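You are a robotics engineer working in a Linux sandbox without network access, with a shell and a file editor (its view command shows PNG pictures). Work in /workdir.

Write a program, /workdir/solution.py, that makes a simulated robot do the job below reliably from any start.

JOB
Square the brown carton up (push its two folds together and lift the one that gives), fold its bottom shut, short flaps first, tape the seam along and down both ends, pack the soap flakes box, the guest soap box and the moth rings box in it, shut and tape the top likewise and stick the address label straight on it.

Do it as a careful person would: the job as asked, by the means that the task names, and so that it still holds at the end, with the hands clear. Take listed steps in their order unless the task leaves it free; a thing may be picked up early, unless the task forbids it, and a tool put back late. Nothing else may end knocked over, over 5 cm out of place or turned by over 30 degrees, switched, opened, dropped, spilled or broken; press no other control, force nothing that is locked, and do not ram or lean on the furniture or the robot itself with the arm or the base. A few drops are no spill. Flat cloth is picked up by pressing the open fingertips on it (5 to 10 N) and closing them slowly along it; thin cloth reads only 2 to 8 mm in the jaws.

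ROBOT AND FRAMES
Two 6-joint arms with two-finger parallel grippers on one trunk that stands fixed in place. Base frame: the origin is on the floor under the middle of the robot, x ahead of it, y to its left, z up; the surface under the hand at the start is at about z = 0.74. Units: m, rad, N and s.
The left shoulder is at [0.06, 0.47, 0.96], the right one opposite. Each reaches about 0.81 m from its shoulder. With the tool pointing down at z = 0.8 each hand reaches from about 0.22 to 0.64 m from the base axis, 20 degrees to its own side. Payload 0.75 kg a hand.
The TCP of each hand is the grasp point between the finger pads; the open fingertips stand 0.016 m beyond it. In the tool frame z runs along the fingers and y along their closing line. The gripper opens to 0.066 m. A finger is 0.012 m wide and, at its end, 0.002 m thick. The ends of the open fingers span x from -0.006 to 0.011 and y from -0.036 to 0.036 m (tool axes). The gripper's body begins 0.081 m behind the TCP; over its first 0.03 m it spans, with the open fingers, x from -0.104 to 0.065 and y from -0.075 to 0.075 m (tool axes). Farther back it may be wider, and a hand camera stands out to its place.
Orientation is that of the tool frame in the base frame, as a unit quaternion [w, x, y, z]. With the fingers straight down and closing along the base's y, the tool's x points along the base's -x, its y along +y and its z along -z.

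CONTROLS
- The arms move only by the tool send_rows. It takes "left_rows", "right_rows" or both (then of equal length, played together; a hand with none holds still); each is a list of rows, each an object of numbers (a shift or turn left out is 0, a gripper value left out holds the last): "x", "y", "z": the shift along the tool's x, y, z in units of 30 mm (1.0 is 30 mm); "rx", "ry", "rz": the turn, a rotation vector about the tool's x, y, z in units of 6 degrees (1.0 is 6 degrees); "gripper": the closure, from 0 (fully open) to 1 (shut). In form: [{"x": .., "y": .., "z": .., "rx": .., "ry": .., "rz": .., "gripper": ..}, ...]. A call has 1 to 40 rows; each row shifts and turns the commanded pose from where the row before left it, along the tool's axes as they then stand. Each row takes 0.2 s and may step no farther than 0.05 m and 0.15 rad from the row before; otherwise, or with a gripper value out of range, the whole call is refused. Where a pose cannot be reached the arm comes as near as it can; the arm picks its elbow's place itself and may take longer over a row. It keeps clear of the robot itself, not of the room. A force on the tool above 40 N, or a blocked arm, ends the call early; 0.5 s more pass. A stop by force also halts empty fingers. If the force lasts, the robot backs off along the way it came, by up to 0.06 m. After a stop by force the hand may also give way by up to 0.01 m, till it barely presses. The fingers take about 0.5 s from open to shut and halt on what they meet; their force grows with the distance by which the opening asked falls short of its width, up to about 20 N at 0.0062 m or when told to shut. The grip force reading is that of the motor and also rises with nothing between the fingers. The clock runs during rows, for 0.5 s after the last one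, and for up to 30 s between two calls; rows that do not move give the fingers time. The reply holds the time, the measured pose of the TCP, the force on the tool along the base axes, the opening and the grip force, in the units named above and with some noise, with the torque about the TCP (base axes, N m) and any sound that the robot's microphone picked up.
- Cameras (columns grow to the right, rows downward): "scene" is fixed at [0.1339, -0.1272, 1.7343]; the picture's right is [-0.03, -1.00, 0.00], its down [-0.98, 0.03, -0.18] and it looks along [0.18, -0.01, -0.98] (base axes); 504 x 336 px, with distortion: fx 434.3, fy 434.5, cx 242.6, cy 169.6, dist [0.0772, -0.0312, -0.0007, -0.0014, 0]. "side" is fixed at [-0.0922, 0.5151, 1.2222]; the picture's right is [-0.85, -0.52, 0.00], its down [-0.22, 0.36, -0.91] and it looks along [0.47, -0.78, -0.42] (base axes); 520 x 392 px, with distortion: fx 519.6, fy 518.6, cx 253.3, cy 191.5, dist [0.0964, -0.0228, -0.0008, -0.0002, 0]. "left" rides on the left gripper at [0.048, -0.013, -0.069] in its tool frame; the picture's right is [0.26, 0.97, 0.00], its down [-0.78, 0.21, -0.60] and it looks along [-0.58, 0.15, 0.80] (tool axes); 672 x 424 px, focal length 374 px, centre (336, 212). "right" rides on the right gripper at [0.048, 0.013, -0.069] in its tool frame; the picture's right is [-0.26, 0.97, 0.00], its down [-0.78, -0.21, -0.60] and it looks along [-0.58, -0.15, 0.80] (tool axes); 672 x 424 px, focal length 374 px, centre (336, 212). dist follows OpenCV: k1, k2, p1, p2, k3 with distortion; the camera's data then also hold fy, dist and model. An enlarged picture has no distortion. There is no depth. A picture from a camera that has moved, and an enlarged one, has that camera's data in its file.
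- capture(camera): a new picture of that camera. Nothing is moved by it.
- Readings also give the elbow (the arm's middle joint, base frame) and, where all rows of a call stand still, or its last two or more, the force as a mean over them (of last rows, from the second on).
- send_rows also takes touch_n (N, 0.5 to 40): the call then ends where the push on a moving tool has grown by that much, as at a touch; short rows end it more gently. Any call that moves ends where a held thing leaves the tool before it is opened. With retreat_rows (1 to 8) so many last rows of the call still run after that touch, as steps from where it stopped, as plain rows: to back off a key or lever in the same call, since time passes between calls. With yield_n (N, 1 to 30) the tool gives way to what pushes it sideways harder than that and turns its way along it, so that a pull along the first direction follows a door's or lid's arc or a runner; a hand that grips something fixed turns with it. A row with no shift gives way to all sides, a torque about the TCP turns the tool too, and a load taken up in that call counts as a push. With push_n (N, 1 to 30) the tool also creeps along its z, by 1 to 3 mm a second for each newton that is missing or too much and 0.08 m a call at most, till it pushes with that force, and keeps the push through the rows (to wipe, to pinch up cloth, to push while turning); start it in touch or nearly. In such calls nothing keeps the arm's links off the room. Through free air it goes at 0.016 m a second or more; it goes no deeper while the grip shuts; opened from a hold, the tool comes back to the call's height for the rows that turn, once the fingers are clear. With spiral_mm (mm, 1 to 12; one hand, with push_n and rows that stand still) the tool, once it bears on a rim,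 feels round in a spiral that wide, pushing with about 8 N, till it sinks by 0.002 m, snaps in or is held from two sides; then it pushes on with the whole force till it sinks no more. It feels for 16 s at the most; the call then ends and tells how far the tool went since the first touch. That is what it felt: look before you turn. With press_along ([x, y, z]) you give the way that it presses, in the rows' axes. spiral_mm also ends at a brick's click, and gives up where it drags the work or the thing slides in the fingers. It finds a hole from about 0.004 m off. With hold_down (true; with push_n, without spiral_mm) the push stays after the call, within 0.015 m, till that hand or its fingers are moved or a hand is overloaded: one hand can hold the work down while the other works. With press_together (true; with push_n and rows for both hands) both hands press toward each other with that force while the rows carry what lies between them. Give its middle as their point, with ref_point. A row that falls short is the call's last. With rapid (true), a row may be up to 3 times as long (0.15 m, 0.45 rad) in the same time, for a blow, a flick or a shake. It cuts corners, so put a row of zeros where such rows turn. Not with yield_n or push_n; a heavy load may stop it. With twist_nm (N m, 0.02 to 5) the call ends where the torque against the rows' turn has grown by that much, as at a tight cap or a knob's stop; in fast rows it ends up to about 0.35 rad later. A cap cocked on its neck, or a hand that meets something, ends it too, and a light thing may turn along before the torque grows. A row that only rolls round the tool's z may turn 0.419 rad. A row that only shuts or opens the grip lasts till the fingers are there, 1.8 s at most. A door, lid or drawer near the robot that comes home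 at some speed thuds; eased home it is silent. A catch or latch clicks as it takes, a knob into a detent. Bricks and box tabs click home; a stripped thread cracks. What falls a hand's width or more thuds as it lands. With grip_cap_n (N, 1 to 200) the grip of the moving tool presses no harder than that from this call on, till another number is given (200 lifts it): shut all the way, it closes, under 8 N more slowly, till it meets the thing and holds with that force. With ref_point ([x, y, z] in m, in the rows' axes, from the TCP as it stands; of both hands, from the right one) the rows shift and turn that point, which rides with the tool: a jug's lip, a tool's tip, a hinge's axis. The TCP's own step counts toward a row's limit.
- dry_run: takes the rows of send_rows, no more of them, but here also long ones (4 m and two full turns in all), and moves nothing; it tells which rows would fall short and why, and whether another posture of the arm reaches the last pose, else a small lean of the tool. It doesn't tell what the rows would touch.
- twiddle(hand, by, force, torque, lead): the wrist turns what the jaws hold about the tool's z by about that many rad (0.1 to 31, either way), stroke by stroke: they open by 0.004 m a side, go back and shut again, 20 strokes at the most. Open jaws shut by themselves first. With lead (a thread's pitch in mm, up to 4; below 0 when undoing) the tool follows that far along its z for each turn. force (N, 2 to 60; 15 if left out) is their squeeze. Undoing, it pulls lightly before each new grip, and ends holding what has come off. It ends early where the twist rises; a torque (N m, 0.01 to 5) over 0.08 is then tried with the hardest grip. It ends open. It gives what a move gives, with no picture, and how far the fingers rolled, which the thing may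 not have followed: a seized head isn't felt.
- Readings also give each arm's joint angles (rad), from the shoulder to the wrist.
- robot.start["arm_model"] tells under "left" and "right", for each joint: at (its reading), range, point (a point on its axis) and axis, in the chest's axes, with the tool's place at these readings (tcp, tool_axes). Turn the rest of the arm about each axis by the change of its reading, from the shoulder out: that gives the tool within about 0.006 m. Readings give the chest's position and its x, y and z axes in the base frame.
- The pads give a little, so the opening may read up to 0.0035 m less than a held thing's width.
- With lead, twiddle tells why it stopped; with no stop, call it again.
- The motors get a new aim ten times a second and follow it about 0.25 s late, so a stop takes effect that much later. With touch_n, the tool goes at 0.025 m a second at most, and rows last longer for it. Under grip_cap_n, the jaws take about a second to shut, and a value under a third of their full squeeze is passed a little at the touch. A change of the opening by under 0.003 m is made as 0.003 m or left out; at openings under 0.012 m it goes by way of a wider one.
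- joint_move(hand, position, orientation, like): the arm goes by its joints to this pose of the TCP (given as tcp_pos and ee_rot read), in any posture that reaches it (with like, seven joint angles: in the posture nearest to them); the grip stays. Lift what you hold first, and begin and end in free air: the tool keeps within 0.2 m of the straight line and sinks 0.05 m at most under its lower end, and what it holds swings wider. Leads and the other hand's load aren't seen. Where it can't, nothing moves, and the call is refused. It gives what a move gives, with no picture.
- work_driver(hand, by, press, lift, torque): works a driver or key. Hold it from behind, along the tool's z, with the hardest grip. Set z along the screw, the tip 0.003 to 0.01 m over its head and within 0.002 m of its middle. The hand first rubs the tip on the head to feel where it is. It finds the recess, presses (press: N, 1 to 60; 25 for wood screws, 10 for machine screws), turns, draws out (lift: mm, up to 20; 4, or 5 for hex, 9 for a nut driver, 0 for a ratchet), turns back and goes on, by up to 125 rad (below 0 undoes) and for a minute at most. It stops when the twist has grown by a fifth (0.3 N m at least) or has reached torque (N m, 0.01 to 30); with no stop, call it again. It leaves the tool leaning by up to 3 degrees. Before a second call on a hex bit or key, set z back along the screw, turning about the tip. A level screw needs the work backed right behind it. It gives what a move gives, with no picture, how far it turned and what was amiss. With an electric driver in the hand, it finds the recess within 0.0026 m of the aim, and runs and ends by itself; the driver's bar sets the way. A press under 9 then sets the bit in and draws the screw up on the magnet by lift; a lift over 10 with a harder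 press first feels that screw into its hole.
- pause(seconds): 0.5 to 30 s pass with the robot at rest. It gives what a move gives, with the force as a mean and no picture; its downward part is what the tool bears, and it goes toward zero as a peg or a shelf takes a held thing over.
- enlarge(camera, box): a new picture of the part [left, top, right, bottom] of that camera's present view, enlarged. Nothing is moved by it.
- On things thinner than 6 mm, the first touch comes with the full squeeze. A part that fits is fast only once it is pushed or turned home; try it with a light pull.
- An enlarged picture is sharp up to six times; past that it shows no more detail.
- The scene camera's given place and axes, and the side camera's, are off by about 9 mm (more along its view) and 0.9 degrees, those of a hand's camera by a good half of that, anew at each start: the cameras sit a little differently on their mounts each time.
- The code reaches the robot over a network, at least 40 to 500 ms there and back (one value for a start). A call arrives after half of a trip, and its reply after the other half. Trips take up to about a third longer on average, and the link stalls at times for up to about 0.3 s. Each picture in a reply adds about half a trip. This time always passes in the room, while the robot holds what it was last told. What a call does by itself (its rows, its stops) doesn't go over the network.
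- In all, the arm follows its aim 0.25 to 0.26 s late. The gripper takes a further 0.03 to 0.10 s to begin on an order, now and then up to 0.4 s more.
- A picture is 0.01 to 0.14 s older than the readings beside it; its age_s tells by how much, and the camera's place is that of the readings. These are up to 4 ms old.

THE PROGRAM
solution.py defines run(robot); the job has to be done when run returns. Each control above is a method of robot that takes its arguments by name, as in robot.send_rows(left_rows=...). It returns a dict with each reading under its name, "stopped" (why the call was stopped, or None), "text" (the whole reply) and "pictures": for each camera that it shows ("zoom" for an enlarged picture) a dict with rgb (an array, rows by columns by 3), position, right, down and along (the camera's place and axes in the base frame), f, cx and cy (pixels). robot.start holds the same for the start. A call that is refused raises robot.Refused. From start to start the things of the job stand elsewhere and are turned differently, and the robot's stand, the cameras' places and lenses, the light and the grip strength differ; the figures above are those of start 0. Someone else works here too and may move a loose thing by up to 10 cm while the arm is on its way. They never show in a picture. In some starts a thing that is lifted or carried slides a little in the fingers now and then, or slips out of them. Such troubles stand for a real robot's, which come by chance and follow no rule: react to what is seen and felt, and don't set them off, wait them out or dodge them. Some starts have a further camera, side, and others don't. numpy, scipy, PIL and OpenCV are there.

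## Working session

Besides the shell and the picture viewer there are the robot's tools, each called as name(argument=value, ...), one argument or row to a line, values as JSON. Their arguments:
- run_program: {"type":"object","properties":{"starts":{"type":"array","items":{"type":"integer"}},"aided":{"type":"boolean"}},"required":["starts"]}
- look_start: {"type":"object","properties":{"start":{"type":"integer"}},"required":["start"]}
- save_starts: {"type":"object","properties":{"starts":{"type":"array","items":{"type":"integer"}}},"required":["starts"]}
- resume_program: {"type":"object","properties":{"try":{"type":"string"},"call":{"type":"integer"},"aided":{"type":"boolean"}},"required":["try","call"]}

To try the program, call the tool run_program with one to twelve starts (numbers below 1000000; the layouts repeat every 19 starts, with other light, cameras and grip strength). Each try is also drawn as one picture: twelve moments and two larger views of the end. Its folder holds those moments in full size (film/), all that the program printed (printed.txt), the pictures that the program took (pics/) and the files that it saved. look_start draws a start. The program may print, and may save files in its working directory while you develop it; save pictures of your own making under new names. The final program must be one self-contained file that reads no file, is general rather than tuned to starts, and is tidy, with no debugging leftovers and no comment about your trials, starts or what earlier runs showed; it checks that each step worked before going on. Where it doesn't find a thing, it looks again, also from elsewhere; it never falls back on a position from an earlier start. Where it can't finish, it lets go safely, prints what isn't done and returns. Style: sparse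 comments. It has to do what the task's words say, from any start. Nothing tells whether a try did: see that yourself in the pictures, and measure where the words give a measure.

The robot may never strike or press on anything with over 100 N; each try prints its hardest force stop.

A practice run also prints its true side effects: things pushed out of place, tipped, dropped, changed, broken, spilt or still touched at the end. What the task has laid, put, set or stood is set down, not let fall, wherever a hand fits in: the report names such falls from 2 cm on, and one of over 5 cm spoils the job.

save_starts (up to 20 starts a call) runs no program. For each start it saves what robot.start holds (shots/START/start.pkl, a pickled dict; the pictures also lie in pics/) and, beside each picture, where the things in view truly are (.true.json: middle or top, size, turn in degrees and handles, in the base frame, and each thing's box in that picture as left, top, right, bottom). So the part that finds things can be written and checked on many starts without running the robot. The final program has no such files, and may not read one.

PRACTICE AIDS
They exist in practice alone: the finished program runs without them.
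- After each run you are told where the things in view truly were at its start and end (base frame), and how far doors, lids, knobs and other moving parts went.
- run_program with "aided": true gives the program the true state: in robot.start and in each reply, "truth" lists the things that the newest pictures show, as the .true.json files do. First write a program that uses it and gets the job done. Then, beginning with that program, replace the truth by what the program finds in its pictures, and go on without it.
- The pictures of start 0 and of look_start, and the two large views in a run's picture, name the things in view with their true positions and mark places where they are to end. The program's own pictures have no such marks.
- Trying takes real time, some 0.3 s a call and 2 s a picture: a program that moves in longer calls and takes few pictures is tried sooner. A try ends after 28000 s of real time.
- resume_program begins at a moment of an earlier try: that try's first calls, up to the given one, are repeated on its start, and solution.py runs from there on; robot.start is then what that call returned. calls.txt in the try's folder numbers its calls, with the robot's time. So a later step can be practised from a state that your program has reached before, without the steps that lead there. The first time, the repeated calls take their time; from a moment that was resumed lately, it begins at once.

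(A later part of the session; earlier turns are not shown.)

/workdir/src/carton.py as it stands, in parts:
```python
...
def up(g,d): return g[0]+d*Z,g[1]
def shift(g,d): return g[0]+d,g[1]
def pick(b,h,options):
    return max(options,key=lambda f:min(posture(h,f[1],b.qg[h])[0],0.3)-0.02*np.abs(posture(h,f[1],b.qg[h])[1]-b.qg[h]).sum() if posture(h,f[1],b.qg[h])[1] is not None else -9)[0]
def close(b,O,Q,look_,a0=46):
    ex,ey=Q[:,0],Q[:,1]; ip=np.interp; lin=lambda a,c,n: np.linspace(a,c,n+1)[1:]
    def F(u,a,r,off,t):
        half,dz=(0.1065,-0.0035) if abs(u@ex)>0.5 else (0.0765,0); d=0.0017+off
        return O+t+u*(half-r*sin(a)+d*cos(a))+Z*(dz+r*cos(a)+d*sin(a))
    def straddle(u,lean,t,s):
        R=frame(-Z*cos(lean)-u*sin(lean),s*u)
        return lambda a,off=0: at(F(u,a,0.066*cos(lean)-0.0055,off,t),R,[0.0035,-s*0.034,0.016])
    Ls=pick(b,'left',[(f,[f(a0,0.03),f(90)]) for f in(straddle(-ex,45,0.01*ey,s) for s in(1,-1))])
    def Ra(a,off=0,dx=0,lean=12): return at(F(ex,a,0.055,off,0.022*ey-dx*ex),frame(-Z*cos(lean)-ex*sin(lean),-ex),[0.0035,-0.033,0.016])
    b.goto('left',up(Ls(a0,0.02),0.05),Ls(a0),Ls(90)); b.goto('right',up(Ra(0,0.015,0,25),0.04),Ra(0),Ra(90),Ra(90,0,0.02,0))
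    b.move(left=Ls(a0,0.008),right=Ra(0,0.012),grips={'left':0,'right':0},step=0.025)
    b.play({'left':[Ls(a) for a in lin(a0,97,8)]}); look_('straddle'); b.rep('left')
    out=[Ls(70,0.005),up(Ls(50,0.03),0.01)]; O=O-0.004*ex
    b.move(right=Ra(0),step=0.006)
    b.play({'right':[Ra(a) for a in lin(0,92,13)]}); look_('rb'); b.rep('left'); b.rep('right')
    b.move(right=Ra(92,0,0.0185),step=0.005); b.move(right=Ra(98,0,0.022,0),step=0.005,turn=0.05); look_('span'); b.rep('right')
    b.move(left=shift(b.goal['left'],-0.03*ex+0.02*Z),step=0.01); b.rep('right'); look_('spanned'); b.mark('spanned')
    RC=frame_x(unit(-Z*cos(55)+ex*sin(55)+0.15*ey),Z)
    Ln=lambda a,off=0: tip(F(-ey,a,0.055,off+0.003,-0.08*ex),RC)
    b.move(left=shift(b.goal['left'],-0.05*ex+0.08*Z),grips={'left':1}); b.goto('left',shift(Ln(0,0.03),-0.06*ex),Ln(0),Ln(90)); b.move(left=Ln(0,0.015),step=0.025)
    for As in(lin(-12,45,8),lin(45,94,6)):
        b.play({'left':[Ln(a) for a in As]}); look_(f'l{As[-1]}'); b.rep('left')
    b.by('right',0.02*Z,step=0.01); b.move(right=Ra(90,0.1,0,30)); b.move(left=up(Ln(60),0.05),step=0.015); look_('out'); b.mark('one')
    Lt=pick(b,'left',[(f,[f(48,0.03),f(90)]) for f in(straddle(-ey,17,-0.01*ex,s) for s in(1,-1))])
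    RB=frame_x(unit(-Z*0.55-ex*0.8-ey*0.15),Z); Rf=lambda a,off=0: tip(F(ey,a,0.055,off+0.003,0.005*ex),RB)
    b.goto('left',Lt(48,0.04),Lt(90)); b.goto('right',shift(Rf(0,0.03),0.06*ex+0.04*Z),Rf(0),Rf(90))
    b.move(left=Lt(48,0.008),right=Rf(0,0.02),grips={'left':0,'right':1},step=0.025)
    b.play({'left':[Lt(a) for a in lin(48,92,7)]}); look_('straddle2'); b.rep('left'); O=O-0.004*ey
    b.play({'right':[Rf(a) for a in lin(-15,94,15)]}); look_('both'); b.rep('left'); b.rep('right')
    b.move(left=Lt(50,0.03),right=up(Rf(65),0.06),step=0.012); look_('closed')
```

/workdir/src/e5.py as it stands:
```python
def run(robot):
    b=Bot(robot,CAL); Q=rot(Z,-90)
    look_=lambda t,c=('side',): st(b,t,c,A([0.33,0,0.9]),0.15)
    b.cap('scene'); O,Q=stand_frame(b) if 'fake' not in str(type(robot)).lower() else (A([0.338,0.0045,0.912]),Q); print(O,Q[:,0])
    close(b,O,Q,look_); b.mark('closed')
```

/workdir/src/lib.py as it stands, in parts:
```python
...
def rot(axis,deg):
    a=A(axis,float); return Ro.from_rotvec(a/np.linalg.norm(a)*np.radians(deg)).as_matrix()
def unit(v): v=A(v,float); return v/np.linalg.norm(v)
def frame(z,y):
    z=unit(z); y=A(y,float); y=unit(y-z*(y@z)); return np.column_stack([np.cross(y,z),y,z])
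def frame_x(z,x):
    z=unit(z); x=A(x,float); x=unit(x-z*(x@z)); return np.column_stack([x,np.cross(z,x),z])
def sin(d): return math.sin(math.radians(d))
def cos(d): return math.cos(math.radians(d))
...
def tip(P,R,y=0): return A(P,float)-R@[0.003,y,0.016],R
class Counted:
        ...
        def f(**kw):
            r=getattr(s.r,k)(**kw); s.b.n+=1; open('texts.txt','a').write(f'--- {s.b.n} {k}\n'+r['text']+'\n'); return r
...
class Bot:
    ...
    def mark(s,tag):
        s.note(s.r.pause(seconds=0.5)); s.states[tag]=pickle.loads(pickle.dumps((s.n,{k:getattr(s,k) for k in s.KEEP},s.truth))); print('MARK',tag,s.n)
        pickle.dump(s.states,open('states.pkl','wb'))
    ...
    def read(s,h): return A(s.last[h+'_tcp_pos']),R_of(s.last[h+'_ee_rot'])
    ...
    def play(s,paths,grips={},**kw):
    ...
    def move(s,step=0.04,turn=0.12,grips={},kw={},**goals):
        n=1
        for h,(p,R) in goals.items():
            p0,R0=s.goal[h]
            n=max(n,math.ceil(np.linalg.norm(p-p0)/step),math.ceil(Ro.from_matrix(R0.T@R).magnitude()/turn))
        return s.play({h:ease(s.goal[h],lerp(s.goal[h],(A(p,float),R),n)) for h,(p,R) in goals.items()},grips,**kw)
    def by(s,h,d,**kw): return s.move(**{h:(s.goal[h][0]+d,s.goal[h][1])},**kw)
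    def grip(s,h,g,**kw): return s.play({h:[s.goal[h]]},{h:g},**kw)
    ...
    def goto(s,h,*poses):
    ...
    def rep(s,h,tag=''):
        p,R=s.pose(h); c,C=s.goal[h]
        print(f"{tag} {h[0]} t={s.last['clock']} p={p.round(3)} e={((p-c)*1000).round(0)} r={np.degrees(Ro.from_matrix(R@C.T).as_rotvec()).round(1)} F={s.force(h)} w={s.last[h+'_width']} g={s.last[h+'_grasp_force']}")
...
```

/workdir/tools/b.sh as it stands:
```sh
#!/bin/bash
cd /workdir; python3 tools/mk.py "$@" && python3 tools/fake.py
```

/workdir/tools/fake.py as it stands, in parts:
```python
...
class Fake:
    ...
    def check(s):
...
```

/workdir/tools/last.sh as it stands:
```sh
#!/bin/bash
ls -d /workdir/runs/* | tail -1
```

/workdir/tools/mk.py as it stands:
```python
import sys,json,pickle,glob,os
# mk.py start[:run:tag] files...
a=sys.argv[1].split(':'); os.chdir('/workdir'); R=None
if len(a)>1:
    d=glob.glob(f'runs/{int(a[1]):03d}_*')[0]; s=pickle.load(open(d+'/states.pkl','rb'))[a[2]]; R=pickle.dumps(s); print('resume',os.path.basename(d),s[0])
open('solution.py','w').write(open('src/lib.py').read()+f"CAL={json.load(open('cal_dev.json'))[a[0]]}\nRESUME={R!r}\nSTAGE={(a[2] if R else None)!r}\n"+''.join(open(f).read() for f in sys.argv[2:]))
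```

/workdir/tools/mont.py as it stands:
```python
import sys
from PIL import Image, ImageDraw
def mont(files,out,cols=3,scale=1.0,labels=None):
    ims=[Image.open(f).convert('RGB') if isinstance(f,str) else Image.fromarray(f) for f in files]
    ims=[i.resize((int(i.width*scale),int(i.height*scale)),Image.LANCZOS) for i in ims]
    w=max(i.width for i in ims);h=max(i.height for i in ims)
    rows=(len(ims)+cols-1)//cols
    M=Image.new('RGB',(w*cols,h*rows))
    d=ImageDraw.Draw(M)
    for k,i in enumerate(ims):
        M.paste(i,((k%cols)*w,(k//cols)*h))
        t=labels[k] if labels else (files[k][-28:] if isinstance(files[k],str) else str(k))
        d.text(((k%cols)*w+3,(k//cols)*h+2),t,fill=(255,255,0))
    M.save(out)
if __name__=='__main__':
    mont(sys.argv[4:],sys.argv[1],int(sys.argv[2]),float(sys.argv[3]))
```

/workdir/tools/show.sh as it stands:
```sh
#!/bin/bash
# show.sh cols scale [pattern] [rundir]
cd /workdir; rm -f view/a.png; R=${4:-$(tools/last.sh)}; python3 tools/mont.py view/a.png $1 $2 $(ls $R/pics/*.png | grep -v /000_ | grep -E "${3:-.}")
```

resume_program(
  try="044_start6",
  call=100,
  aided=true,
)

```text
start 6: the program ran to its end; ended at 218 s after 48 calls; force stops 1, the hardest at 40 N; side effects: parcel front bottom is still touched; parcel back bottom is still touched; picture: runs/052_start6/film.png
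truly, at the start (base frame, m): brown carton middle [0.375, -0.055, 0.742], turned -94.0 degrees; soap flakes box middle [0.381, 0.119, 0.77], turned -148.0 degrees; brown carton inside top [0.333, -0.052, 0.818], turned -94.0 degrees; guest soap box middle [0.365, 0.24, 0.76], turned 172.0 degrees; moth rings box middle [0.243, 0.165, 0.771], turned -102.0 degrees; address label middle [0.513, 0.165, 0.815], turned -86.0 degrees; brown carton left wall middle [0.377, -0.025, 0.748], turned to 2.0 degrees (shut 90.0, open 0.0); brown carton left bottom flap middle [0.295, -0.02, 0.748], turned to 0.0 degrees (shut 90.0, open 0.0); brown carton front bottom flap middle [0.289, -0.05, 0.742], turned to 0.0 degrees (shut 90.0, open 0.0); brown carton back wall middle [0.366, -0.205, 0.751], turned to 178.0 degrees (shut 90.0, open 0.0); brown carton left top flap middle [0.46, -0.031, 0.748], turned to 0.0 degrees (shut 90.0, open 0.0); brown carton back bottom flap middle [0.279, -0.199, 0.751], turned to 0.0 degrees (shut 90.0, open 0.0); brown carton front top flap middle [0.462, -0.061, 0.742], turned to 0.0 degrees (shut 90.0, open 0.0); brown carton right wall middle [0.364, -0.235, 0.744], turned to 2.0 degrees (shut 90.0, open 0.0); brown carton back top flap middle [0.452, -0.211, 0.751], turned to 0.0 degrees (shut 90.0, open 0.0); brown carton right bottom flap middle [0.281, -0.229, 0.744], turned to -0.0 degrees (shut 90.0, open 0.0)
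truly, at the end (base frame, m): brown carton middle [0.222, 0.013, 0.926], turned -105.0 degrees; soap flakes box middle [0.301, 0.411, 0.77], turned -89.0 degrees; brown carton inside top [0.301, -0.009, 0.957], turned -105.0 degrees; guest soap box middle [0.404, 0.472, 0.76], turned 90.0 degrees; moth rings box middle [0.302, 0.521, 0.771], turned -90.0 degrees; address label middle [0.513, 0.165, 0.815], turned -86.0 degrees; brown carton back bottom flap middle [0.378, -0.03, 0.989], turned to 4.6 degrees (shut 90.0, open 0.0); brown carton front bottom flap middle [0.237, 0.008, 1.011], turned to 4.5 degrees (shut 90.0, open 0.0); brown carton back wall middle [0.369, -0.027, 0.904], turned to 90.1 degrees (shut 90.0, open 0.0); brown carton left bottom flap middle [0.324, 0.062, 0.981], turned to 55.6 degrees (shut 90.0, open 0.0); brown carton right bottom flap middle [0.285, -0.083, 0.98], turned to 54.8 degrees (shut 90.0, open 0.0); brown carton front top flap middle [0.211, 0.017, 0.841], turned to 1.3 degrees (shut 90.0, open 0.0); brown carton right wall middle [0.268, -0.11, 0.914], turned to 89.9 degrees (shut 90.0, open 0.0); brown carton left wall middle [0.323, 0.096, 0.916], turned to 89.9 degrees (shut 90.0, open 0.0); brown carton back top flap middle [0.357, -0.022, 0.818], turned to 0.4 degrees (shut 90.0, open 0.0); brown carton right top flap middle [0.256, -0.106, 0.832], turned to -0.0 degrees (shut 90.0, open 0.0)
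truly, parts that move: brown carton left wall turns from 90 (shut) to 0 (open) degrees: 2 at the start, 2 to 89.9 on the way, 89.9 at the end; brown carton left bottom flap turns from 90 (shut) to 0 (open) degrees: 0 at the start, 0 to 92.5 on the way, 55.6 at the end; brown carton front bottom flap turns from 90 (shut) to 0 (open) degrees: 0 at the start, -3.2 to 13 on the way, 4.5 at the end; brown carton back wall turns from 90 (shut) to 0 (open) degrees: 178 at the start, 90.1 to 178 on the way, 90.1 at the end; brown carton left top flap turns from 90 (shut) to 0 (open) degrees: 0 at the start, 0 to 0.8 on the way, 0.8 at the end; brown carton back bottom flap turns from 90 (shut) to 0 (open) degrees: 0 at the start, 0 to 4.6 on the way, 4.6 at the end; brown carton front top flap turns from 90 (shut) to 0 (open) degrees: 0 at the start, -5.9 to 3.1 on the way, 1.3 at the end; brown carton right wall turns from 90 (shut) to 0 (open) degrees: 2 at the start, 2 to 89.9 on the way, 89.9 at the end
5.0 90 | in [0.335, 0.009, 0.906] -95.0 | BB=0.0 BT=-0.3 FB=-2.2 FT=0.7 LB=81.0 LT=0.8 RB=1.0 RW=87.2
 l t=164.3 p=[0.355 0.102 0.904] e=[ 3. -3. 11.] r=[-1.2 -1.   0.4] F=[ 3.9 -1.5  9.9] w=0.066 g=2.6
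rb | C [0.257, 0.017, 0.864] -95.0 90 | in [0.334, 0.011, 0.906] -95.0 | BB=0.0 BT=-0.8 FB=-1.5 FT=2.7 LB=91.0 LT=0.8 RB=87.8 RW=88.6
 l t=170.5 p=[0.354 0.105 0.897] e=[ 2. -0.  4.] r=[-0.4 -0.5  0.3] F=[-0.7  1.1  6.4] w=0.066 g=1.7
 r t=170.5 p=[ 0.369 -0.016  0.935] e=[ 6. -2.  5.] r=[ 0.2 -0.8 -0.4] F=[4.3 0.4 5.7] w=0.066 g=0.0
span | C [0.257, 0.018, 0.864] -95.0 90 | in [0.334, 0.011, 0.906] -95.0 | BB=0.0 BT=-1.0 FB=-1.5 FT=2.7 LB=92.5 LT=0.8 RB=92.4 RW=88.2
 r t=175.8 p=[0.366 0.01  0.923] e=[ 2. -2.  5.] r=[ 0.1 -0.3  0.1] F=[-1.3 -5.3  2.4] w=0.066 g=0.1
 r t=177.6 p=[0.365 0.011 0.923] e=[ 1. -1.  5.] r=[ 0.3 -0.4  0.2] F=[-1.8 -4.4  3.6] w=0.066 g=0.2
spanned | C [0.256, 0.02, 0.864] -95.0 90 | in [0.332, 0.014, 0.906] -95.0 | BB=0.0 BT=-1.5 FB=-1.5 LB=92.5 LT=0.8 RB=92.5 RT=-0.0 RW=87.4
MARK spanned 120
l45.0 | C [0.274, 0.024, 0.864] -101.0 90 | in [0.35, 0.01, 0.906] -101.0 | BB=0.0 BT=4.6 FB=12.9 FT=-2.2 LB=92.3 LT=0.8 RB=92.4 RW=89.7
 l t=188.6 p=[0.291 0.101 0.965] e=[-4. -2.  4.] r=[-0.7 -0.1 -0.7] F=[-8.7  5.3  4.7] w=0.0 g=0.1
l94.0 | C [0.299, 0.029, 0.864] -111.0 90 | in [0.371, 0.001, 0.906] -111.0 | BB=0.0 BT=2.0 FB=1.9 FT=-1.8 LB=92.4 LT=0.8 RB=80.9 RW=87.4
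 l t=191.8 p=[0.313 0.102 0.92 ] e=[-1. -1.  1.] r=[-0.2 -0.1 -0.3] F=[-1.7 -2.4  4.3] w=0.0 g=0.1
out | C [0.3, 0.029, 0.864] -112.0 90 | in [0.371, 0.0, 0.906] -112.0 | BB=0.0 BT=1.4 FB=-0.1 FT=-1.1 LB=68.3 LT=0.8 RB=54.5 RW=87.2
MARK one 135
straddle2 | C [0.313, 0.017, 0.864] -108.0 90 | in [0.386, -0.007, 0.906] -108.0 | BB=4.0 BT=4.4 FB=5.3 FT=-5.9 LB=65.2 RB=54.7 RT=-0.0 RW=89.4
 l t=209.5 p=[0.265 0.006 0.933] e=[-17.  -9.  16.] r=[-1.9 -0.  -1.4] F=[-15.3   2.1  15.7] w=0.0638 g=0.0
STOP stopped in row 9 (right hand): the force on the tool passed its limit at 40 N (the reading
both | C [0.314, 0.011, 0.866] -118.0 89 | in [0.38, -0.025, 0.91] -118.0 | BB=3.9 BT=0.4 FB=4.7 FT=2.5 LB=61.6 RB=54.8 RT=-0.0 RW=89.5
 l t=213.2 p=[0.255 0.003 0.932] e=[-27. -12.  15.] r=[-1.9  0.3 -2.4] F=[ 0.1 -2.9  2. ] w=0.0658 g=0.0
 r t=213.2 p=[ 0.452 -0.056  0.982] e=[ 0. -0.  0.] r=[-0.1 -0.2  0.1] F=[-6.3 -6.2  0. ] w=0.0 g=25.0
closed | C [0.223, 0.013, 0.926] -105.0 99 | in [0.302, -0.009, 0.956] -105.0 | BB=4.6 BT=0.4 FB=4.6 FT=1.3 LB=55.6 RB=54.8 RT=-0.0 RW=89.9
MARK closed 148
```

```bash
cd /workdir
python3 - <<'E'
s=open('src/carton.py').read()
s=s.replace("def close(b,O,Q,look_,a0=46):","def close(b,O,Q,look_,a0=46,stage=None):")
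a=s.index("    b.goto('left',up(Ls(a0,0.02)"); c=s.index("    RC=frame_x(unit(-Z*cos(55)"); d=s.index("    b.by('right',0.02*Z")
s=s[:a]+"    if stage is None:\n"+''.join('    '+l+'\n' for l in s[a:c].split('\n')[:-1])+'''    def push(u,z,t,x=Z): R=frame_x(z,x); return lambda a,off=0: tip(F(u,a,0.06,off+0.003,t),R)
    Ln=pick(b,'left',[(f,[shift(f(0,0.03),-0.06*ex),f(0),f(90)]) for f in(push(-ey,-Z*cos(l)+rot(Z,-w)@ey*sin(l),-0.008*ex) for l in(45,60) for w in(0,15,30))])
    b.move(left=shift(b.goal['left'],-0.05*ex+0.08*Z),grips={'left':1}); b.goto('left',shift(Ln(0,0.04),-0.1*ex+0.03*Z),Ln(0),Ln(90)); b.move(left=Ln(0,0.02),step=0.025); print(Ln(0)[1][:,2])
    for As in(lin(-12,8,4),lin(8,20,3),lin(20,45,5),lin(45,94,7)):
        b.play({'left':[Ln(a) for a in As]}); look_(f'l{As[-1]}'); b.rep('left')
'''+s[d:]
s=s.replace("b.by('right',0.02*Z,step=0.01); b.move(right=Ra(90,0.1,0,30)); b.move(left=up(Ln(60),0.05),step=0.015)","b.move(left=shift(Ln(60),0.02*Z-0.04*ey),step=0.015); b.by('right',0.02*Z,step=0.01); b.move(right=Ra(90,0.1,-0.03,30))")
open('src/carton.py','w').write(s)
E
sed -i "s/close(b,O,Q,look_)/close(b,O,Q,look_,stage=None if STAGE=='over' else STAGE)/" src/e5.py
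tools/b.sh 6:52:spanned src/carton.py src/e5.py
```

```text
resume 052_start6 120
fake ok
hands 5 @290: b.play({'left':[Ln(a) for a in As]}); look_(f'l{As[-1]}'); b.rep('left')
hands 14 @291: b.move(left=shift(Ln(60),0.02*Z-0.04*ey),step=0.015); b.by('right',0.02*Z,step=0.01); b.move(right=R
hands 17 @297: b.play({'right':[Rf(a) for a in lin(-15,94,15)]}); look_('both'); b.rep('left'); b.rep('right')
```

```bash
cd /workdir && sed -i 's/for l in(45,60) for w in(0,15,30)/for l in(62,70) for w in(0,15,30)/; s/lin(45,94,7)):/lin(45,85,7)):/' src/carton.py && tools/b.sh 6:52:spanned src/carton.py src/e5.py
```

```text
resume 052_start6 120
fake ok
hands 23 @290: b.play({'left':[Ln(a) for a in As]}); look_(f'l{As[-1]}'); b.rep('left')
hands 17 @297: b.play({'right':[Rf(a) for a in lin(-15,94,15)]}); look_('both'); b.rep('left'); b.rep('right')
```

resume_program(
  try="052_start6",
  call=120,
  aided=true,
)

```text
start 6: the program ran to its end; ended at 226 s after 36 calls; force stops 0; side effects: none; picture: runs/053_start6/film.png
truly, at the start (base frame, m): brown carton middle [0.375, -0.055, 0.742], turned -94.0 degrees; soap flakes box middle [0.381, 0.119, 0.77], turned -148.0 degrees; brown carton inside top [0.333, -0.052, 0.818], turned -94.0 degrees; guest soap box middle [0.365, 0.24, 0.76], turned 172.0 degrees; moth rings box middle [0.243, 0.165, 0.771], turned -102.0 degrees; address label middle [0.513, 0.165, 0.815], turned -86.0 degrees; brown carton left wall middle [0.377, -0.025, 0.748], turned to 2.0 degrees (shut 90.0, open 0.0); brown carton left bottom flap middle [0.295, -0.02, 0.748], turned to 0.0 degrees (shut 90.0, open 0.0); brown carton front bottom flap middle [0.289, -0.05, 0.742], turned to 0.0 degrees (shut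 90.0, open 0.0); brown carton back wall middle [0.366, -0.205, 0.751], turned to 178.0 degrees (shut 90.0, open 0.0); brown carton left top flap middle [0.46, -0.031, 0.748], turned to 0.0 degrees (shut 90.0, open 0.0); brown carton back bottom flap middle [0.279, -0.199, 0.751], turned to 0.0 degrees (shut 90.0, open 0.0); brown carton front top flap middle [0.462, -0.061, 0.742], turned to 0.0 degrees (shut 90.0, open 0.0); brown carton right wall middle [0.364, -0.235, 0.744], turned to 2.0 degrees (shut 90.0, open 0.0); brown carton back top flap middle [0.452, -0.211, 0.751], turned to 0.0 degrees (shut 90.0, open 0.0); brown carton right bottom flap middle [0.281, -0.229, 0.744], turned to -0.0 degrees (shut 90.0, open 0.0)
truly, at the end (base frame, m): brown carton middle [0.321, 0.022, 0.864], turned -100.0 degrees; soap flakes box middle [0.301, 0.411, 0.77], turned -89.0 degrees; brown carton inside top [0.397, 0.008, 0.906], turned -100.0 degrees; guest soap box middle [0.404, 0.472, 0.76], turned 90.0 degrees; moth rings box middle [0.302, 0.521, 0.771], turned -90.0 degrees; address label middle [0.513, 0.166, 0.815], turned -86.0 degrees; brown carton front bottom flap middle [0.321, 0.022, 0.95], turned to 0.4 degrees (shut 90.0, open 0.0); brown carton right bottom flap middle [0.385, -0.066, 0.923], turned to 67.2 degrees (shut 90.0, open 0.0); brown carton back bottom flap middle [0.471, -0.013, 0.95], turned to -0.3 degrees (shut 90.0, open 0.0); brown carton left bottom flap middle [0.408, 0.079, 0.93], turned to 55.3 degrees (shut 90.0, open 0.0); brown carton right wall middle [0.377, -0.1, 0.864], turned to 87.1 degrees (shut 90.0, open 0.0); brown carton back wall middle [0.471, -0.013, 0.864], turned to 92.9 degrees (shut 90.0, open 0.0); brown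 carton left wall middle [0.416, 0.11, 0.864], turned to 87.1 degrees (shut 90.0, open 0.0); brown carton front top flap middle [0.322, 0.022, 0.778], turned to 1.8 degrees (shut 90.0, open 0.0); brown carton right top flap middle [0.377, -0.1, 0.782], turned to -0.0 degrees (shut 90.0, open 0.0); brown carton back top flap middle [0.47, -0.012, 0.778], turned to 1.2 degrees (shut 90.0, open 0.0)
truly, parts that move: brown carton left wall turns from 90 (shut) to 0 (open) degrees: 2 at the start, 2 to 88.6 on the way, 87.1 at the end; brown carton left bottom flap turns from 90 (shut) to 0 (open) degrees: 0 at the start, 0 to 94.3 on the way, 55.3 at the end; brown carton front bottom flap turns from 90 (shut) to 0 (open) degrees: 0 at the start, -3.2 to 11.5 on the way, 0.4 at the end; brown carton back wall turns from 90 (shut) to 0 (open) degrees: 178 at the start, 91.4 to 178 on the way, 92.9 at the end; brown carton left top flap turns from 90 (shut) to 0 (open) degrees: 0 at the start, 0 to 0.8 on the way, 0.8 at the end; brown carton back bottom flap turns from 90 (shut) to 0 (open) degrees: 0 at the start, -0.3 to 2 on the way, -0.3 at the end; brown carton front top flap turns from 90 (shut) to 0 (open) degrees: 0 at the start, -0.2 to 2.7 on the way, 1.8 at the end; brown carton right wall turns from 90 (shut) to 0 (open) degrees: 2 at the start, 2 to 88.6 on the way, 87.1 at the end
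[0.332  0.0105 0.912 ] [-0.0842 -0.9964  0.    ]
[ 0.8798 -0.0744 -0.4695]
l8.0 | C [0.257, 0.02, 0.864] -95.0 90 | in [0.333, 0.014, 0.906] -95.0 | BB=0.0 BT=-1.0 FB=5.1 LB=92.5 LT=0.8 RB=92.6 RT=-0.0 RW=87.4
 l t=189.9 p=[0.241 0.025 0.977] e=[-3. -1. -0.] r=[-0.1  0.6 -0.2] F=[-2.2  7.1  1.2] w=0.0 g=0.0
l20.0 | C [0.26, 0.02, 0.865] -95.0 90 | in [0.337, 0.014, 0.906] -95.0 | BB=0.0 BT=1.5 FB=11.3 LB=92.5 LT=0.8 RB=92.7 RT=-0.0 RW=87.4
 l t=192.5 p=[0.252 0.022 0.975] e=[-5. -3.  0.] r=[-0.2  0.7 -0.4] F=[-4.6  6.8  1.6] w=0.0 g=0.0
l45.0 | C [0.278, 0.018, 0.877] -95.0 95 | in [0.359, 0.011, 0.912] -95.0 | BB=0.0 BT=5.8 FB=10.7 FT=1.1 LB=94.3 LT=0.8 RB=94.2 RW=87.4
 l t=195.5 p=[0.274 0.019 0.965] e=[-6. -4.  2.] r=[-0.6  0.3 -0.8] F=[-6.7  4.8  2.9] w=0.0 g=0.0
l85.0 | C [0.316, 0.015, 0.864] -95.0 90 | in [0.393, 0.009, 0.906] -95.0 | BB=0.0 BT=4.1 FB=3.9 FT=-0.2 LB=90.5 LT=0.8 RB=90.7 RW=87.4
 l t=199.0 p=[0.296 0.019 0.926] e=[-4. -3. -0.] r=[-0.7  0.4 -0.2] F=[-4.9  0.2  2.7] w=0.0 g=0.1
out | C [0.31, 0.016, 0.864] -95.0 90 | in [0.386, 0.009, 0.906] -95.0 | BB=0.0 FB=0.2 FT=1.7 LB=69.5 LT=0.8 RB=55.5 RT=-0.0 RW=87.3
MARK one 143
straddle2 | C [0.318, 0.029, 0.865] -94.0 91 | in [0.395, 0.024, 0.907] -94.0 | BB=2.0 BT=5.5 FB=2.4 FT=1.5 LB=66.1 RB=55.4 RT=-0.0 RW=88.2
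 l t=215.7 p=[0.273 0.02  0.919] e=[-3. -2.  2.] r=[-0.1  0.2 -0.2] F=[-2.3 -2.4  4.1] w=0.0658 g=0.0
both | C [0.325, 0.024, 0.864] -101.0 90 | in [0.4, 0.009, 0.906] -101.0 | BB=-0.1 BT=1.2 FB=0.4 FT=0.9 LB=55.4 RB=69.7 RT=-0.0 RW=87.2
 l t=220.7 p=[0.275 0.021 0.917] e=[-2. -0. -0.] r=[-0.   0.2  0.1] F=[-2.4  0.3  2.2] w=0.0655 g=0.3
 r t=220.7 p=[ 0.356 -0.01   0.942] e=[ 6.  1. 23.] r=[ 2.2  0.8 -2.1] F=[ 3.9 -6.4 21.2] w=0.0 g=24.6
closed | C [0.321, 0.022, 0.864] -100.0 90 | in [0.397, 0.008, 0.906] -100.0 | BB=-0.3 BT=1.2 FB=0.4 FT=1.8 LB=55.3 RB=67.2 RT=-0.0 RW=87.1
MARK closed 156
```

```bash
cd /workdir
python3 - <<'E'
s=open('src/carton.py').read()
a=s.index("    def push(u,z,t,x=Z)"); c=s.index("    Lt=pick(")
s=s[:a]+'''    def pinch(s):
        def f(a,lead=0,back=0):
            R=frame(ex,s*(ey*cos(a+lead)-Z*sin(a+lead))); return tip(F(-ey,a,0.058,-0.0017,-(0.083+back)*ex),R)
        return f
    Ln=pick(b,'left',[(f,[f(0,0,0.06),f(0),f(40),f(72,14)]) for f in map(pinch,(1,-1))])
    b.move(left=shift(b.goal['left'],-0.05*ex+0.06*Z)); b.goto('left',Ln(0,0,0.07),Ln(0),Ln(40),Ln(72,14)); b.move(left=Ln(0),step=0.02,grips={'left':0.2})
    b.grip('left',1); look_('pinched'); b.rep('left')
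    for As in(lin(0,12,3),lin(12,24,3),lin(24,48,5),lin(48,72,5)):
        b.play({'left':[Ln(a,min(a,14)) for a in As]}); look_(f'l{As[-1]}'); b.rep('left'); print(b.last['left_moment'])
    b.play({'left':[Ln(a) for a in lin(72,42,4)]}); b.grip('left',0.6); b.move(left=Ln(42,0,0.06),step=0.02); look_('let go')
    b.by('right',0.02*Z,step=0.01); b.move(right=Ra(90,0.1,-0.03,30)); look_('out'); b.mark('one')
'''+s[c:].replace("f(48,0.03)","f(38,0.03)").replace("Lt(48,","Lt(38,").replace("lin(48,92,7)","lin(38,92,8)")
open('src/carton.py','w').write(s)
E
tools/b.sh 6:52:spanned src/carton.py src/e5.py
```

```text
resume 052_start6 120
fake ok
hands 17 @302: b.play({'right':[Rf(a) for a in lin(-15,94,15)]}); look_('both'); b.rep('left'); b.rep('right')
```

resume_program(
  try="052_start6",
  call=120,
  aided=true,
)

```text
start 6: the program ran to its end; ended at 235 s after 43 calls; force stops 1, the hardest at 47 N; side effects: none; picture: runs/054_start6/film.png
truly, at the start (base frame, m): brown carton middle [0.375, -0.055, 0.742], turned -94.0 degrees; soap flakes box middle [0.381, 0.119, 0.77], turned -148.0 degrees; brown carton inside top [0.333, -0.052, 0.818], turned -94.0 degrees; guest soap box middle [0.365, 0.24, 0.76], turned 172.0 degrees; moth rings box middle [0.243, 0.165, 0.771], turned -102.0 degrees; address label middle [0.513, 0.165, 0.815], turned -86.0 degrees; brown carton left wall middle [0.377, -0.025, 0.748], turned to 2.0 degrees (shut 90.0, open 0.0); brown carton left bottom flap middle [0.295, -0.02, 0.748], turned to 0.0 degrees (shut 90.0, open 0.0); brown carton front bottom flap middle [0.289, -0.05, 0.742], turned to 0.0 degrees (shut 90.0, open 0.0); brown carton back wall middle [0.366, -0.205, 0.751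], turned to 178.0 degrees (shut 90.0, open 0.0); brown carton left top flap middle [0.46, -0.031, 0.748], turned to 0.0 degrees (shut 90.0, open 0.0); brown carton back bottom flap middle [0.279, -0.199, 0.751], turned to 0.0 degrees (shut 90.0, open 0.0); brown carton front top flap middle [0.462, -0.061, 0.742], turned to 0.0 degrees (shut 90.0, open 0.0); brown carton right wall middle [0.364, -0.235, 0.744], turned to 2.0 degrees (shut 90.0, open 0.0); brown carton back top flap middle [0.452, -0.211, 0.751], turned to 0.0 degrees (shut 90.0, open 0.0); brown carton right bottom flap middle [0.281, -0.229, 0.744], turned to -0.0 degrees (shut 90.0, open 0.0)
truly, at the end (base frame, m): brown carton middle [0.205, -0.047, 0.864], turned -101.0 degrees; soap flakes box middle [0.301, 0.411, 0.77], turned -89.0 degrees; brown carton inside top [0.28, -0.062, 0.906], turned -101.0 degrees; guest soap box middle [0.404, 0.472, 0.76], turned 90.0 degrees; moth rings box middle [0.302, 0.521, 0.771], turned -90.0 degrees; address label middle [0.513, 0.165, 0.815], turned -86.0 degrees; brown carton front bottom flap middle [0.216, -0.05, 0.948], turned to 18.4 degrees (shut 90.0, open 0.0); brown carton back bottom flap middle [0.351, -0.075, 0.95], turned to 6.3 degrees (shut 90.0, open 0.0); brown carton left bottom flap middle [0.293, 0.006, 0.914], turned to 81.1 degrees (shut 90.0, open 0.0); brown carton left wall middle [0.3, 0.043, 0.864], turned to 89.9 degrees (shut 90.0, open 0.0); brown carton back wall middle [0.356, -0.076, 0.864], turned to 90.1 degrees (shut 90.0, open 0.0); brown carton right bottom flap middle [0.267, -0.13, 0.914], turned to 81.0 degrees (shut 90.0, open 0.0); brown carton left top flap middle [0.3, 0.043, 0.782], turned to 0.8 degrees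 (shut 90.0, open 0.0); brown carton right wall middle [0.26, -0.167, 0.864], turned to 89.9 degrees (shut 90.0, open 0.0); brown carton front top flap middle [0.206, -0.048, 0.778], turned to 1.5 degrees (shut 90.0, open 0.0); brown carton back top flap middle [0.356, -0.076, 0.778], turned to -1.2 degrees (shut 90.0, open 0.0)
truly, parts that move: brown carton left wall turns from 90 (shut) to 0 (open) degrees: 2 at the start, 2 to 89.9 on the way, 89.9 at the end; brown carton left bottom flap turns from 90 (shut) to 0 (open) degrees: 0 at the start, 0 to 92.6 on the way, 81.1 at the end; brown carton front bottom flap turns from 90 (shut) to 0 (open) degrees: 0 at the start, -1.5 to 67.7 on the way, 18.4 at the end; brown carton back wall turns from 90 (shut) to 0 (open) degrees: 178 at the start, 90.1 to 178 on the way, 90.1 at the end; brown carton left top flap turns from 90 (shut) to 0 (open) degrees: 0 at the start, 0 to 0.8 on the way, 0.8 at the end; brown carton back bottom flap turns from 90 (shut) to 0 (open) degrees: 0 at the start, -0.5 to 18.1 on the way, 6.3 at the end; brown carton front top flap turns from 90 (shut) to 0 (open) degrees: 0 at the start, -10.2 to 8.1 on the way, 1.5 at the end; brown carton right wall turns from 90 (shut) to 0 (open) degrees: 2 at the start, 2 to 89.9 on the way, 89.9 at the end
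[0.332  0.0105 0.912 ] [-0.0842 -0.9964  0.    ]
pinched | C [0.257, 0.02, 0.864] -95.0 90 | in [0.333, 0.014, 0.906] -95.0 | BB=0.0 BT=-0.9 FB=1.8 LB=92.6 LT=0.8 RB=92.6 RT=-0.0 RW=87.4
 l t=190.8 p=[0.265 0.113 0.968] e=[ 1. -2.  1.] r=[ 0.1 -0.1 -0.1] F=[-1.7  2.8  3. ] w=0.0029 g=14.2
l12.0 | C [0.256, 0.021, 0.864] -95.0 90 | in [0.333, 0.015, 0.906] -95.0 | BB=0.0 BT=-0.8 FB=12.3 LB=92.6 LT=0.8 RB=92.6 RT=-0.0 RW=87.4
 l t=193.9 p=[0.275 0.114 0.967] e=[-0. -1.  1.] r=[ 0.2 -1.2 -0.5] F=[-3.1  2.1  2.2] w=0.0048 g=10.1
[-0.12, -0.14, -0.1]
l24.0 | C [0.257, 0.021, 0.864] -95.0 90 | in [0.333, 0.015, 0.906] -95.0 | BB=0.0 BT=-0.4 FB=20.8 LB=92.6 LT=0.8 RB=92.7 RT=-0.0 RW=87.4
 l t=196.4 p=[0.283 0.113 0.965] e=[-3. -1.  2.] r=[-0.3 -1.4 -0.7] F=[-7.1  3.   3.7] w=0.0062 g=9.9
[0.08, -0.21, 0.09]
l48.0 | C [0.257, 0.021, 0.864] -95.0 90 | in [0.334, 0.015, 0.906] -95.0 | BB=0.0 BT=-0.1 FB=44.3 LB=92.6 LT=0.8 RB=92.7 RT=-0.0 RW=87.4
 l t=199.9 p=[0.302 0.111 0.953] e=[-2. -1.  3.] r=[-0.3 -1.3 -0.6] F=[-6.5  3.4  4.6] w=0.0065 g=9.6
[0.15, -0.19, 0.1]
l72.0 | C [0.257, 0.022, 0.864] -95.0 90 | in [0.333, 0.015, 0.906] -95.0 | BB=0.0 BT=-0.1 FB=67.7 LB=92.6 LT=0.8 RB=92.7 RT=-0.0 RW=87.4
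 l t=202.8 p=[0.315 0.11  0.934] e=[-1. -1.  4.] r=[-0.5 -1.5 -0.3] F=[-5.8  1.2  4.9] w=0.0067 g=10.3
[0.17, -0.17, 0.12]
let go | C [0.257, 0.022, 0.864] -95.0 90 | in [0.333, 0.015, 0.906] -95.0 | BB=0.0 BT=-0.2 FB=34.8 LB=92.6 LT=0.8 RB=92.8 RT=-0.0 RW=87.4
out | C [0.254, 0.018, 0.864] -96.0 90 | in [0.33, 0.011, 0.906] -96.0 | BB=0.0 FB=31.7 FT=1.3 LB=88.3 LT=0.8 RB=80.8 RT=-0.0 RW=87.4
MARK one 150
straddle2 | C [0.251, -0.064, 0.863] -96.0 90 | in [0.327, -0.071, 0.906] -96.0 | BB=-0.5 BT=3.2 FB=28.7 FT=-10.2 LB=88.2 LT=0.8 RB=79.7 RW=87.4
 l t=225.1 p=[0.283 0.021 0.937] e=[ 7. -1. 20.] r=[-1.1 -1.7 -0.8] F=[-0.3 -1.  26.2] w=0.065 g=0.1
STOP stopped in row 15 (right hand): the force on the tool passed its limit at 47 N (the readin
both | C [0.224, -0.067, 0.864] -100.0 90 | in [0.299, -0.08, 0.906] -100.0 | BB=17.8 BT=-1.2 FB=18.3 FT=7.2 LB=81.1 LT=0.8 RB=81.1 RW=89.9
 l t=230.2 p=[0.263 0.016 0.937] e=[-14.  -5.  20.] r=[-1.3  0.4 -2. ] F=[-2.9  4.5 -1.7] w=0.066 g=0.2
 r t=230.2 p=[ 0.389 -0.024  0.964] e=[ 0. -0.  0.] r=[ 0.  -0.   0.1] F=[ 0.9 -1.1  1.4] w=0.0 g=0.2
closed | C [0.205, -0.047, 0.864] -101.0 90 | in [0.28, -0.062, 0.906] -101.0 | BB=6.3 BT=-1.2 FB=18.4 FT=1.5 LB=81.1 LT=0.8 RB=81.0 RW=89.9
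MARK closed 163
```

```bash
cd /workdir
python3 - <<'E'
s=open('src/carton.py').read()
a=s.index("    Ln=pick(b,'left',[(f,[f(0,0,0.06)"); c=s.index("    Lt=pick(")
s=s[:a]+"    if stage!='one':\n"+''.join('    '+l+'\n' for l in s[a:c].split('\n')[:-1])+s[c:]
s=s.replace("    b.goto('left',Lt(38,0.04),Lt(90));","    b.by('left',0.1*Z-0.03*ex); b.goto('left',shift(Lt(38,0.04),0.08*Z-0.2*ex),Lt(38,0.04),Lt(90)); b.move(left=Lt(30,0.04));")
s=s.replace("b.move(left=Lt(38,0.008),right=Rf(0,0.02),grips={'left':0,'right':1},step=0.025)","b.move(left=Lt(32,0.008),right=Rf(0,0.02),grips={'left':0,'right':1},step=0.025); b.move(right=Rf(0),step=0.006)").replace("lin(38,92,8)","lin(32,92,9)").replace("lin(-15,94,15)","lin(0,94,14)")
open('src/carton.py','w').write(s)
E
tools/b.sh 6:54:one src/carton.py src/e5.py
```

```text
resume 054_start6 150
fake ok
hands 16 @303: b.play({'right':[Rf(a) for a in lin(0,94,14)]}); look_('both'); b.rep('left'); b.rep('right')
```

resume_program(
  try="054_start6",
  call=150,
  aided=true,
)

```text
start 6: the program ran to its end; ended at 241 s after 18 calls; force stops 1, the hardest at 42 N; side effects: none; picture: runs/055_start6/film.png
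truly, at the start (base frame, m): brown carton middle [0.375, -0.055, 0.742], turned -94.0 degrees; soap flakes box middle [0.381, 0.119, 0.77], turned -148.0 degrees; brown carton inside top [0.333, -0.052, 0.818], turned -94.0 degrees; guest soap box middle [0.365, 0.24, 0.76], turned 172.0 degrees; moth rings box middle [0.243, 0.165, 0.771], turned -102.0 degrees; address label middle [0.513, 0.165, 0.815], turned -86.0 degrees; brown carton left wall middle [0.377, -0.025, 0.748], turned to 2.0 degrees (shut 90.0, open 0.0); brown carton left bottom flap middle [0.295, -0.02, 0.748], turned to 0.0 degrees (shut 90.0, open 0.0); brown carton front bottom flap middle [0.289, -0.05, 0.742], turned to 0.0 degrees (shut 90.0, open 0.0); brown carton back wall middle [0.366, -0.205, 0.751], turned to 178.0 degrees (shut 90.0, open 0.0); brown carton left top flap middle [0.46, -0.031, 0.748], turned to 0.0 degrees (shut 90.0, open 0.0); brown carton back bottom flap middle [0.279, -0.199, 0.751], turned to 0.0 degrees (shut 90.0, open 0.0); brown carton front top flap middle [0.462, -0.061, 0.742], turned to 0.0 degrees (shut 90.0, open 0.0); brown carton right wall middle [0.364, -0.235, 0.744], turned to 2.0 degrees (shut 90.0, open 0.0); brown carton back top flap middle [0.452, -0.211, 0.751], turned to 0.0 degrees (shut 90.0, open 0.0); brown carton right bottom flap middle [0.281, -0.229, 0.744], turned to -0.0 degrees (shut 90.0, open 0.0)
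truly, at the end (base frame, m): brown carton middle [0.234, 0.028, 0.864], turned -108.0 degrees; soap flakes box middle [0.301, 0.411, 0.77], turned -89.0 degrees; brown carton inside top [0.306, 0.004, 0.906], turned -108.0 degrees; guest soap box middle [0.404, 0.472, 0.76], turned 90.0 degrees; moth rings box middle [0.302, 0.521, 0.771], turned -90.0 degrees; address label middle [0.513, 0.165, 0.815], turned -86.0 degrees; brown carton front bottom flap middle [0.253, 0.021, 0.944], turned to 33.4 degrees (shut 90.0, open 0.0); brown carton back bottom flap middle [0.364, -0.016, 0.947], turned to 24.5 degrees (shut 90.0, open 0.0); brown carton right bottom flap middle [0.285, -0.062, 0.912], turned to 84.5 degrees (shut 90.0, open 0.0); brown carton left bottom flap middle [0.327, 0.069, 0.911], turned to 85.9 degrees (shut 90.0, open 0.0); brown carton back wall middle [0.379, -0.021, 0.864], turned to 90.7 degrees (shut 90.0, open 0.0); brown carton right wall middle [0.273, -0.098, 0.864], turned to 89.3 degrees (shut 90.0, open 0.0); brown carton left wall middle [0.34, 0.105, 0.864], turned to 89.3 degrees (shut 90.0, open 0.0); brown carton front top flap middle [0.234, 0.028, 0.778], turned to 1.4 degrees (shut 90.0, open 0.0); brown carton back top flap middle [0.38, -0.022, 0.778], turned to -1.4 degrees (shut 90.0, open 0.0); brown carton right top flap middle [0.273, -0.098, 0.782], turned to -0.0 degrees (shut 90.0, open 0.0)
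truly, parts that move: brown carton left wall turns from 90 (shut) to 0 (open) degrees: 2 at the start, 2 to 89.9 on the way, 89.3 at the end; brown carton left bottom flap turns from 90 (shut) to 0 (open) degrees: 0 at the start, 0 to 92.6 on the way, 85.9 at the end; brown carton front bottom flap turns from 90 (shut) to 0 (open) degrees: 0 at the start, -1.5 to 67.7 on the way, 33.4 at the end; brown carton back wall turns from 90 (shut) to 0 (open) degrees: 178 at the start, 90.1 to 178 on the way, 90.7 at the end; brown carton left top flap turns from 90 (shut) to 0 (open) degrees: 0 at the start, 0 to 0.8 on the way, 0.8 at the end; brown carton back bottom flap turns from 90 (shut) to 0 (open) degrees: 0 at the start, 0 to 52.7 on the way, 24.5 at the end; brown carton front top flap turns from 90 (shut) to 0 (open) degrees: 0 at the start, -4 to 5.2 on the way, 1.4 at the end; brown carton right wall turns from 90 (shut) to 0 (open) degrees: 2 at the start, 2 to 89.9 on the way, 89.3 at the end
[0.3305 0.0075 0.912 ] [-0.0981 -0.9952  0.    ]
STOP stopped in row 9 (left hand): the force on the tool passed its limit at 42 N (the readings
straddle2 | C [0.272, 0.014, 0.864] -101.0 90 | in [0.347, 0.0, 0.906] -101.0 | BB=0.1 BT=1.2 FB=36.6 FT=-1.6 LB=88.4 LT=0.8 RB=82.1 RW=87.4
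 l t=231.4 p=[0.269 0.014 0.968] e=[-0. -0.  0.] r=[-0. -0.  0.] F=[-1.3  1.1  0. ] w=0.066 g=0.1
both | C [0.253, 0.02, 0.864] -105.0 90 | in [0.327, 0.0, 0.906] -105.0 | BB=52.7 BT=-7.7 FB=46.4 FT=5.2 LB=87.1 RB=87.2 RT=-0.0 RW=89.9
 l t=236.2 p=[0.264 0.014 0.967] e=[-5. -0. -0.] r=[0.2 0.7 0. ] F=[-3.1  2.9  0.5] w=0.0658 g=0.1
 r t=236.2 p=[ 0.384 -0.026  0.938] e=[ 35. -12.  18.] r=[ 2.1 -2.3 -4. ] F=[ 5.5 -0.2 18.7] w=0.0 g=25.3
closed | C [0.234, 0.028, 0.864] -108.0 90 | in [0.306, 0.004, 0.906] -108.0 | BB=24.5 BT=-1.4 FB=33.4 FT=1.4 LB=85.9 RB=84.5 RT=-0.0 RW=89.3
MARK closed 168
```

```bash
cd /workdir && grep -A3 -n -E "^---|stopped" runs/055_start6/texts.txt | grep -E "^[0-9]+[:-](---|stopped|left_tcp|left_wrist)" | cut -c1-330 | head -40; tools/show.sh 3 1 zoom
```

```text
1:--- 151 capture
3:--- 152 send_rows
5-left_tcp_pos: [0.3096, 0.2022, 1.0525]
24:--- 153 joint_move
26-left_tcp_pos: [0.2408, 0.2218, 1.0682]
44:--- 154 send_rows
46-left_tcp_pos: [0.21, 0.0252, 0.9879]
65:--- 155 joint_move
67-left_tcp_pos: [0.21, 0.025, 0.9879]
85:--- 156 send_rows
87-left_tcp_pos: [0.2421, 0.0228, 0.9721]
107:--- 157 send_rows
109-left_tcp_pos: [0.2423, 0.0224, 0.9723]
128:--- 158 send_rows
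130-left_tcp_pos: [0.2701, 0.0138, 0.9671]
150:stopped in row 9 (left hand): the force on the tool passed its limit at 42 N (the readings are from after the stop); the commanded pose is now the measured one
151:--- 159 capture
153:--- 160 enlarge
155:--- 161 pause
157-left_tcp_pos: [0.27, 0.0137, 0.9673]
178:--- 162 send_rows
180-left_tcp_pos: [0.2649, 0.0137, 0.9668]
200:--- 163 enlarge
202:--- 164 pause
204-left_tcp_pos: [0.2652, 0.0137, 0.9669]
225:--- 165 send_rows
227-left_tcp_pos: [0.2382, 0.0219, 0.9853]
248:--- 166 enlarge
250:--- 167 pause
252-left_tcp_pos: [0.2382, 0.0216, 0.9862]
273:--- 168 pause
275-left_tcp_pos: [0.238, 0.0214, 0.9866]
```

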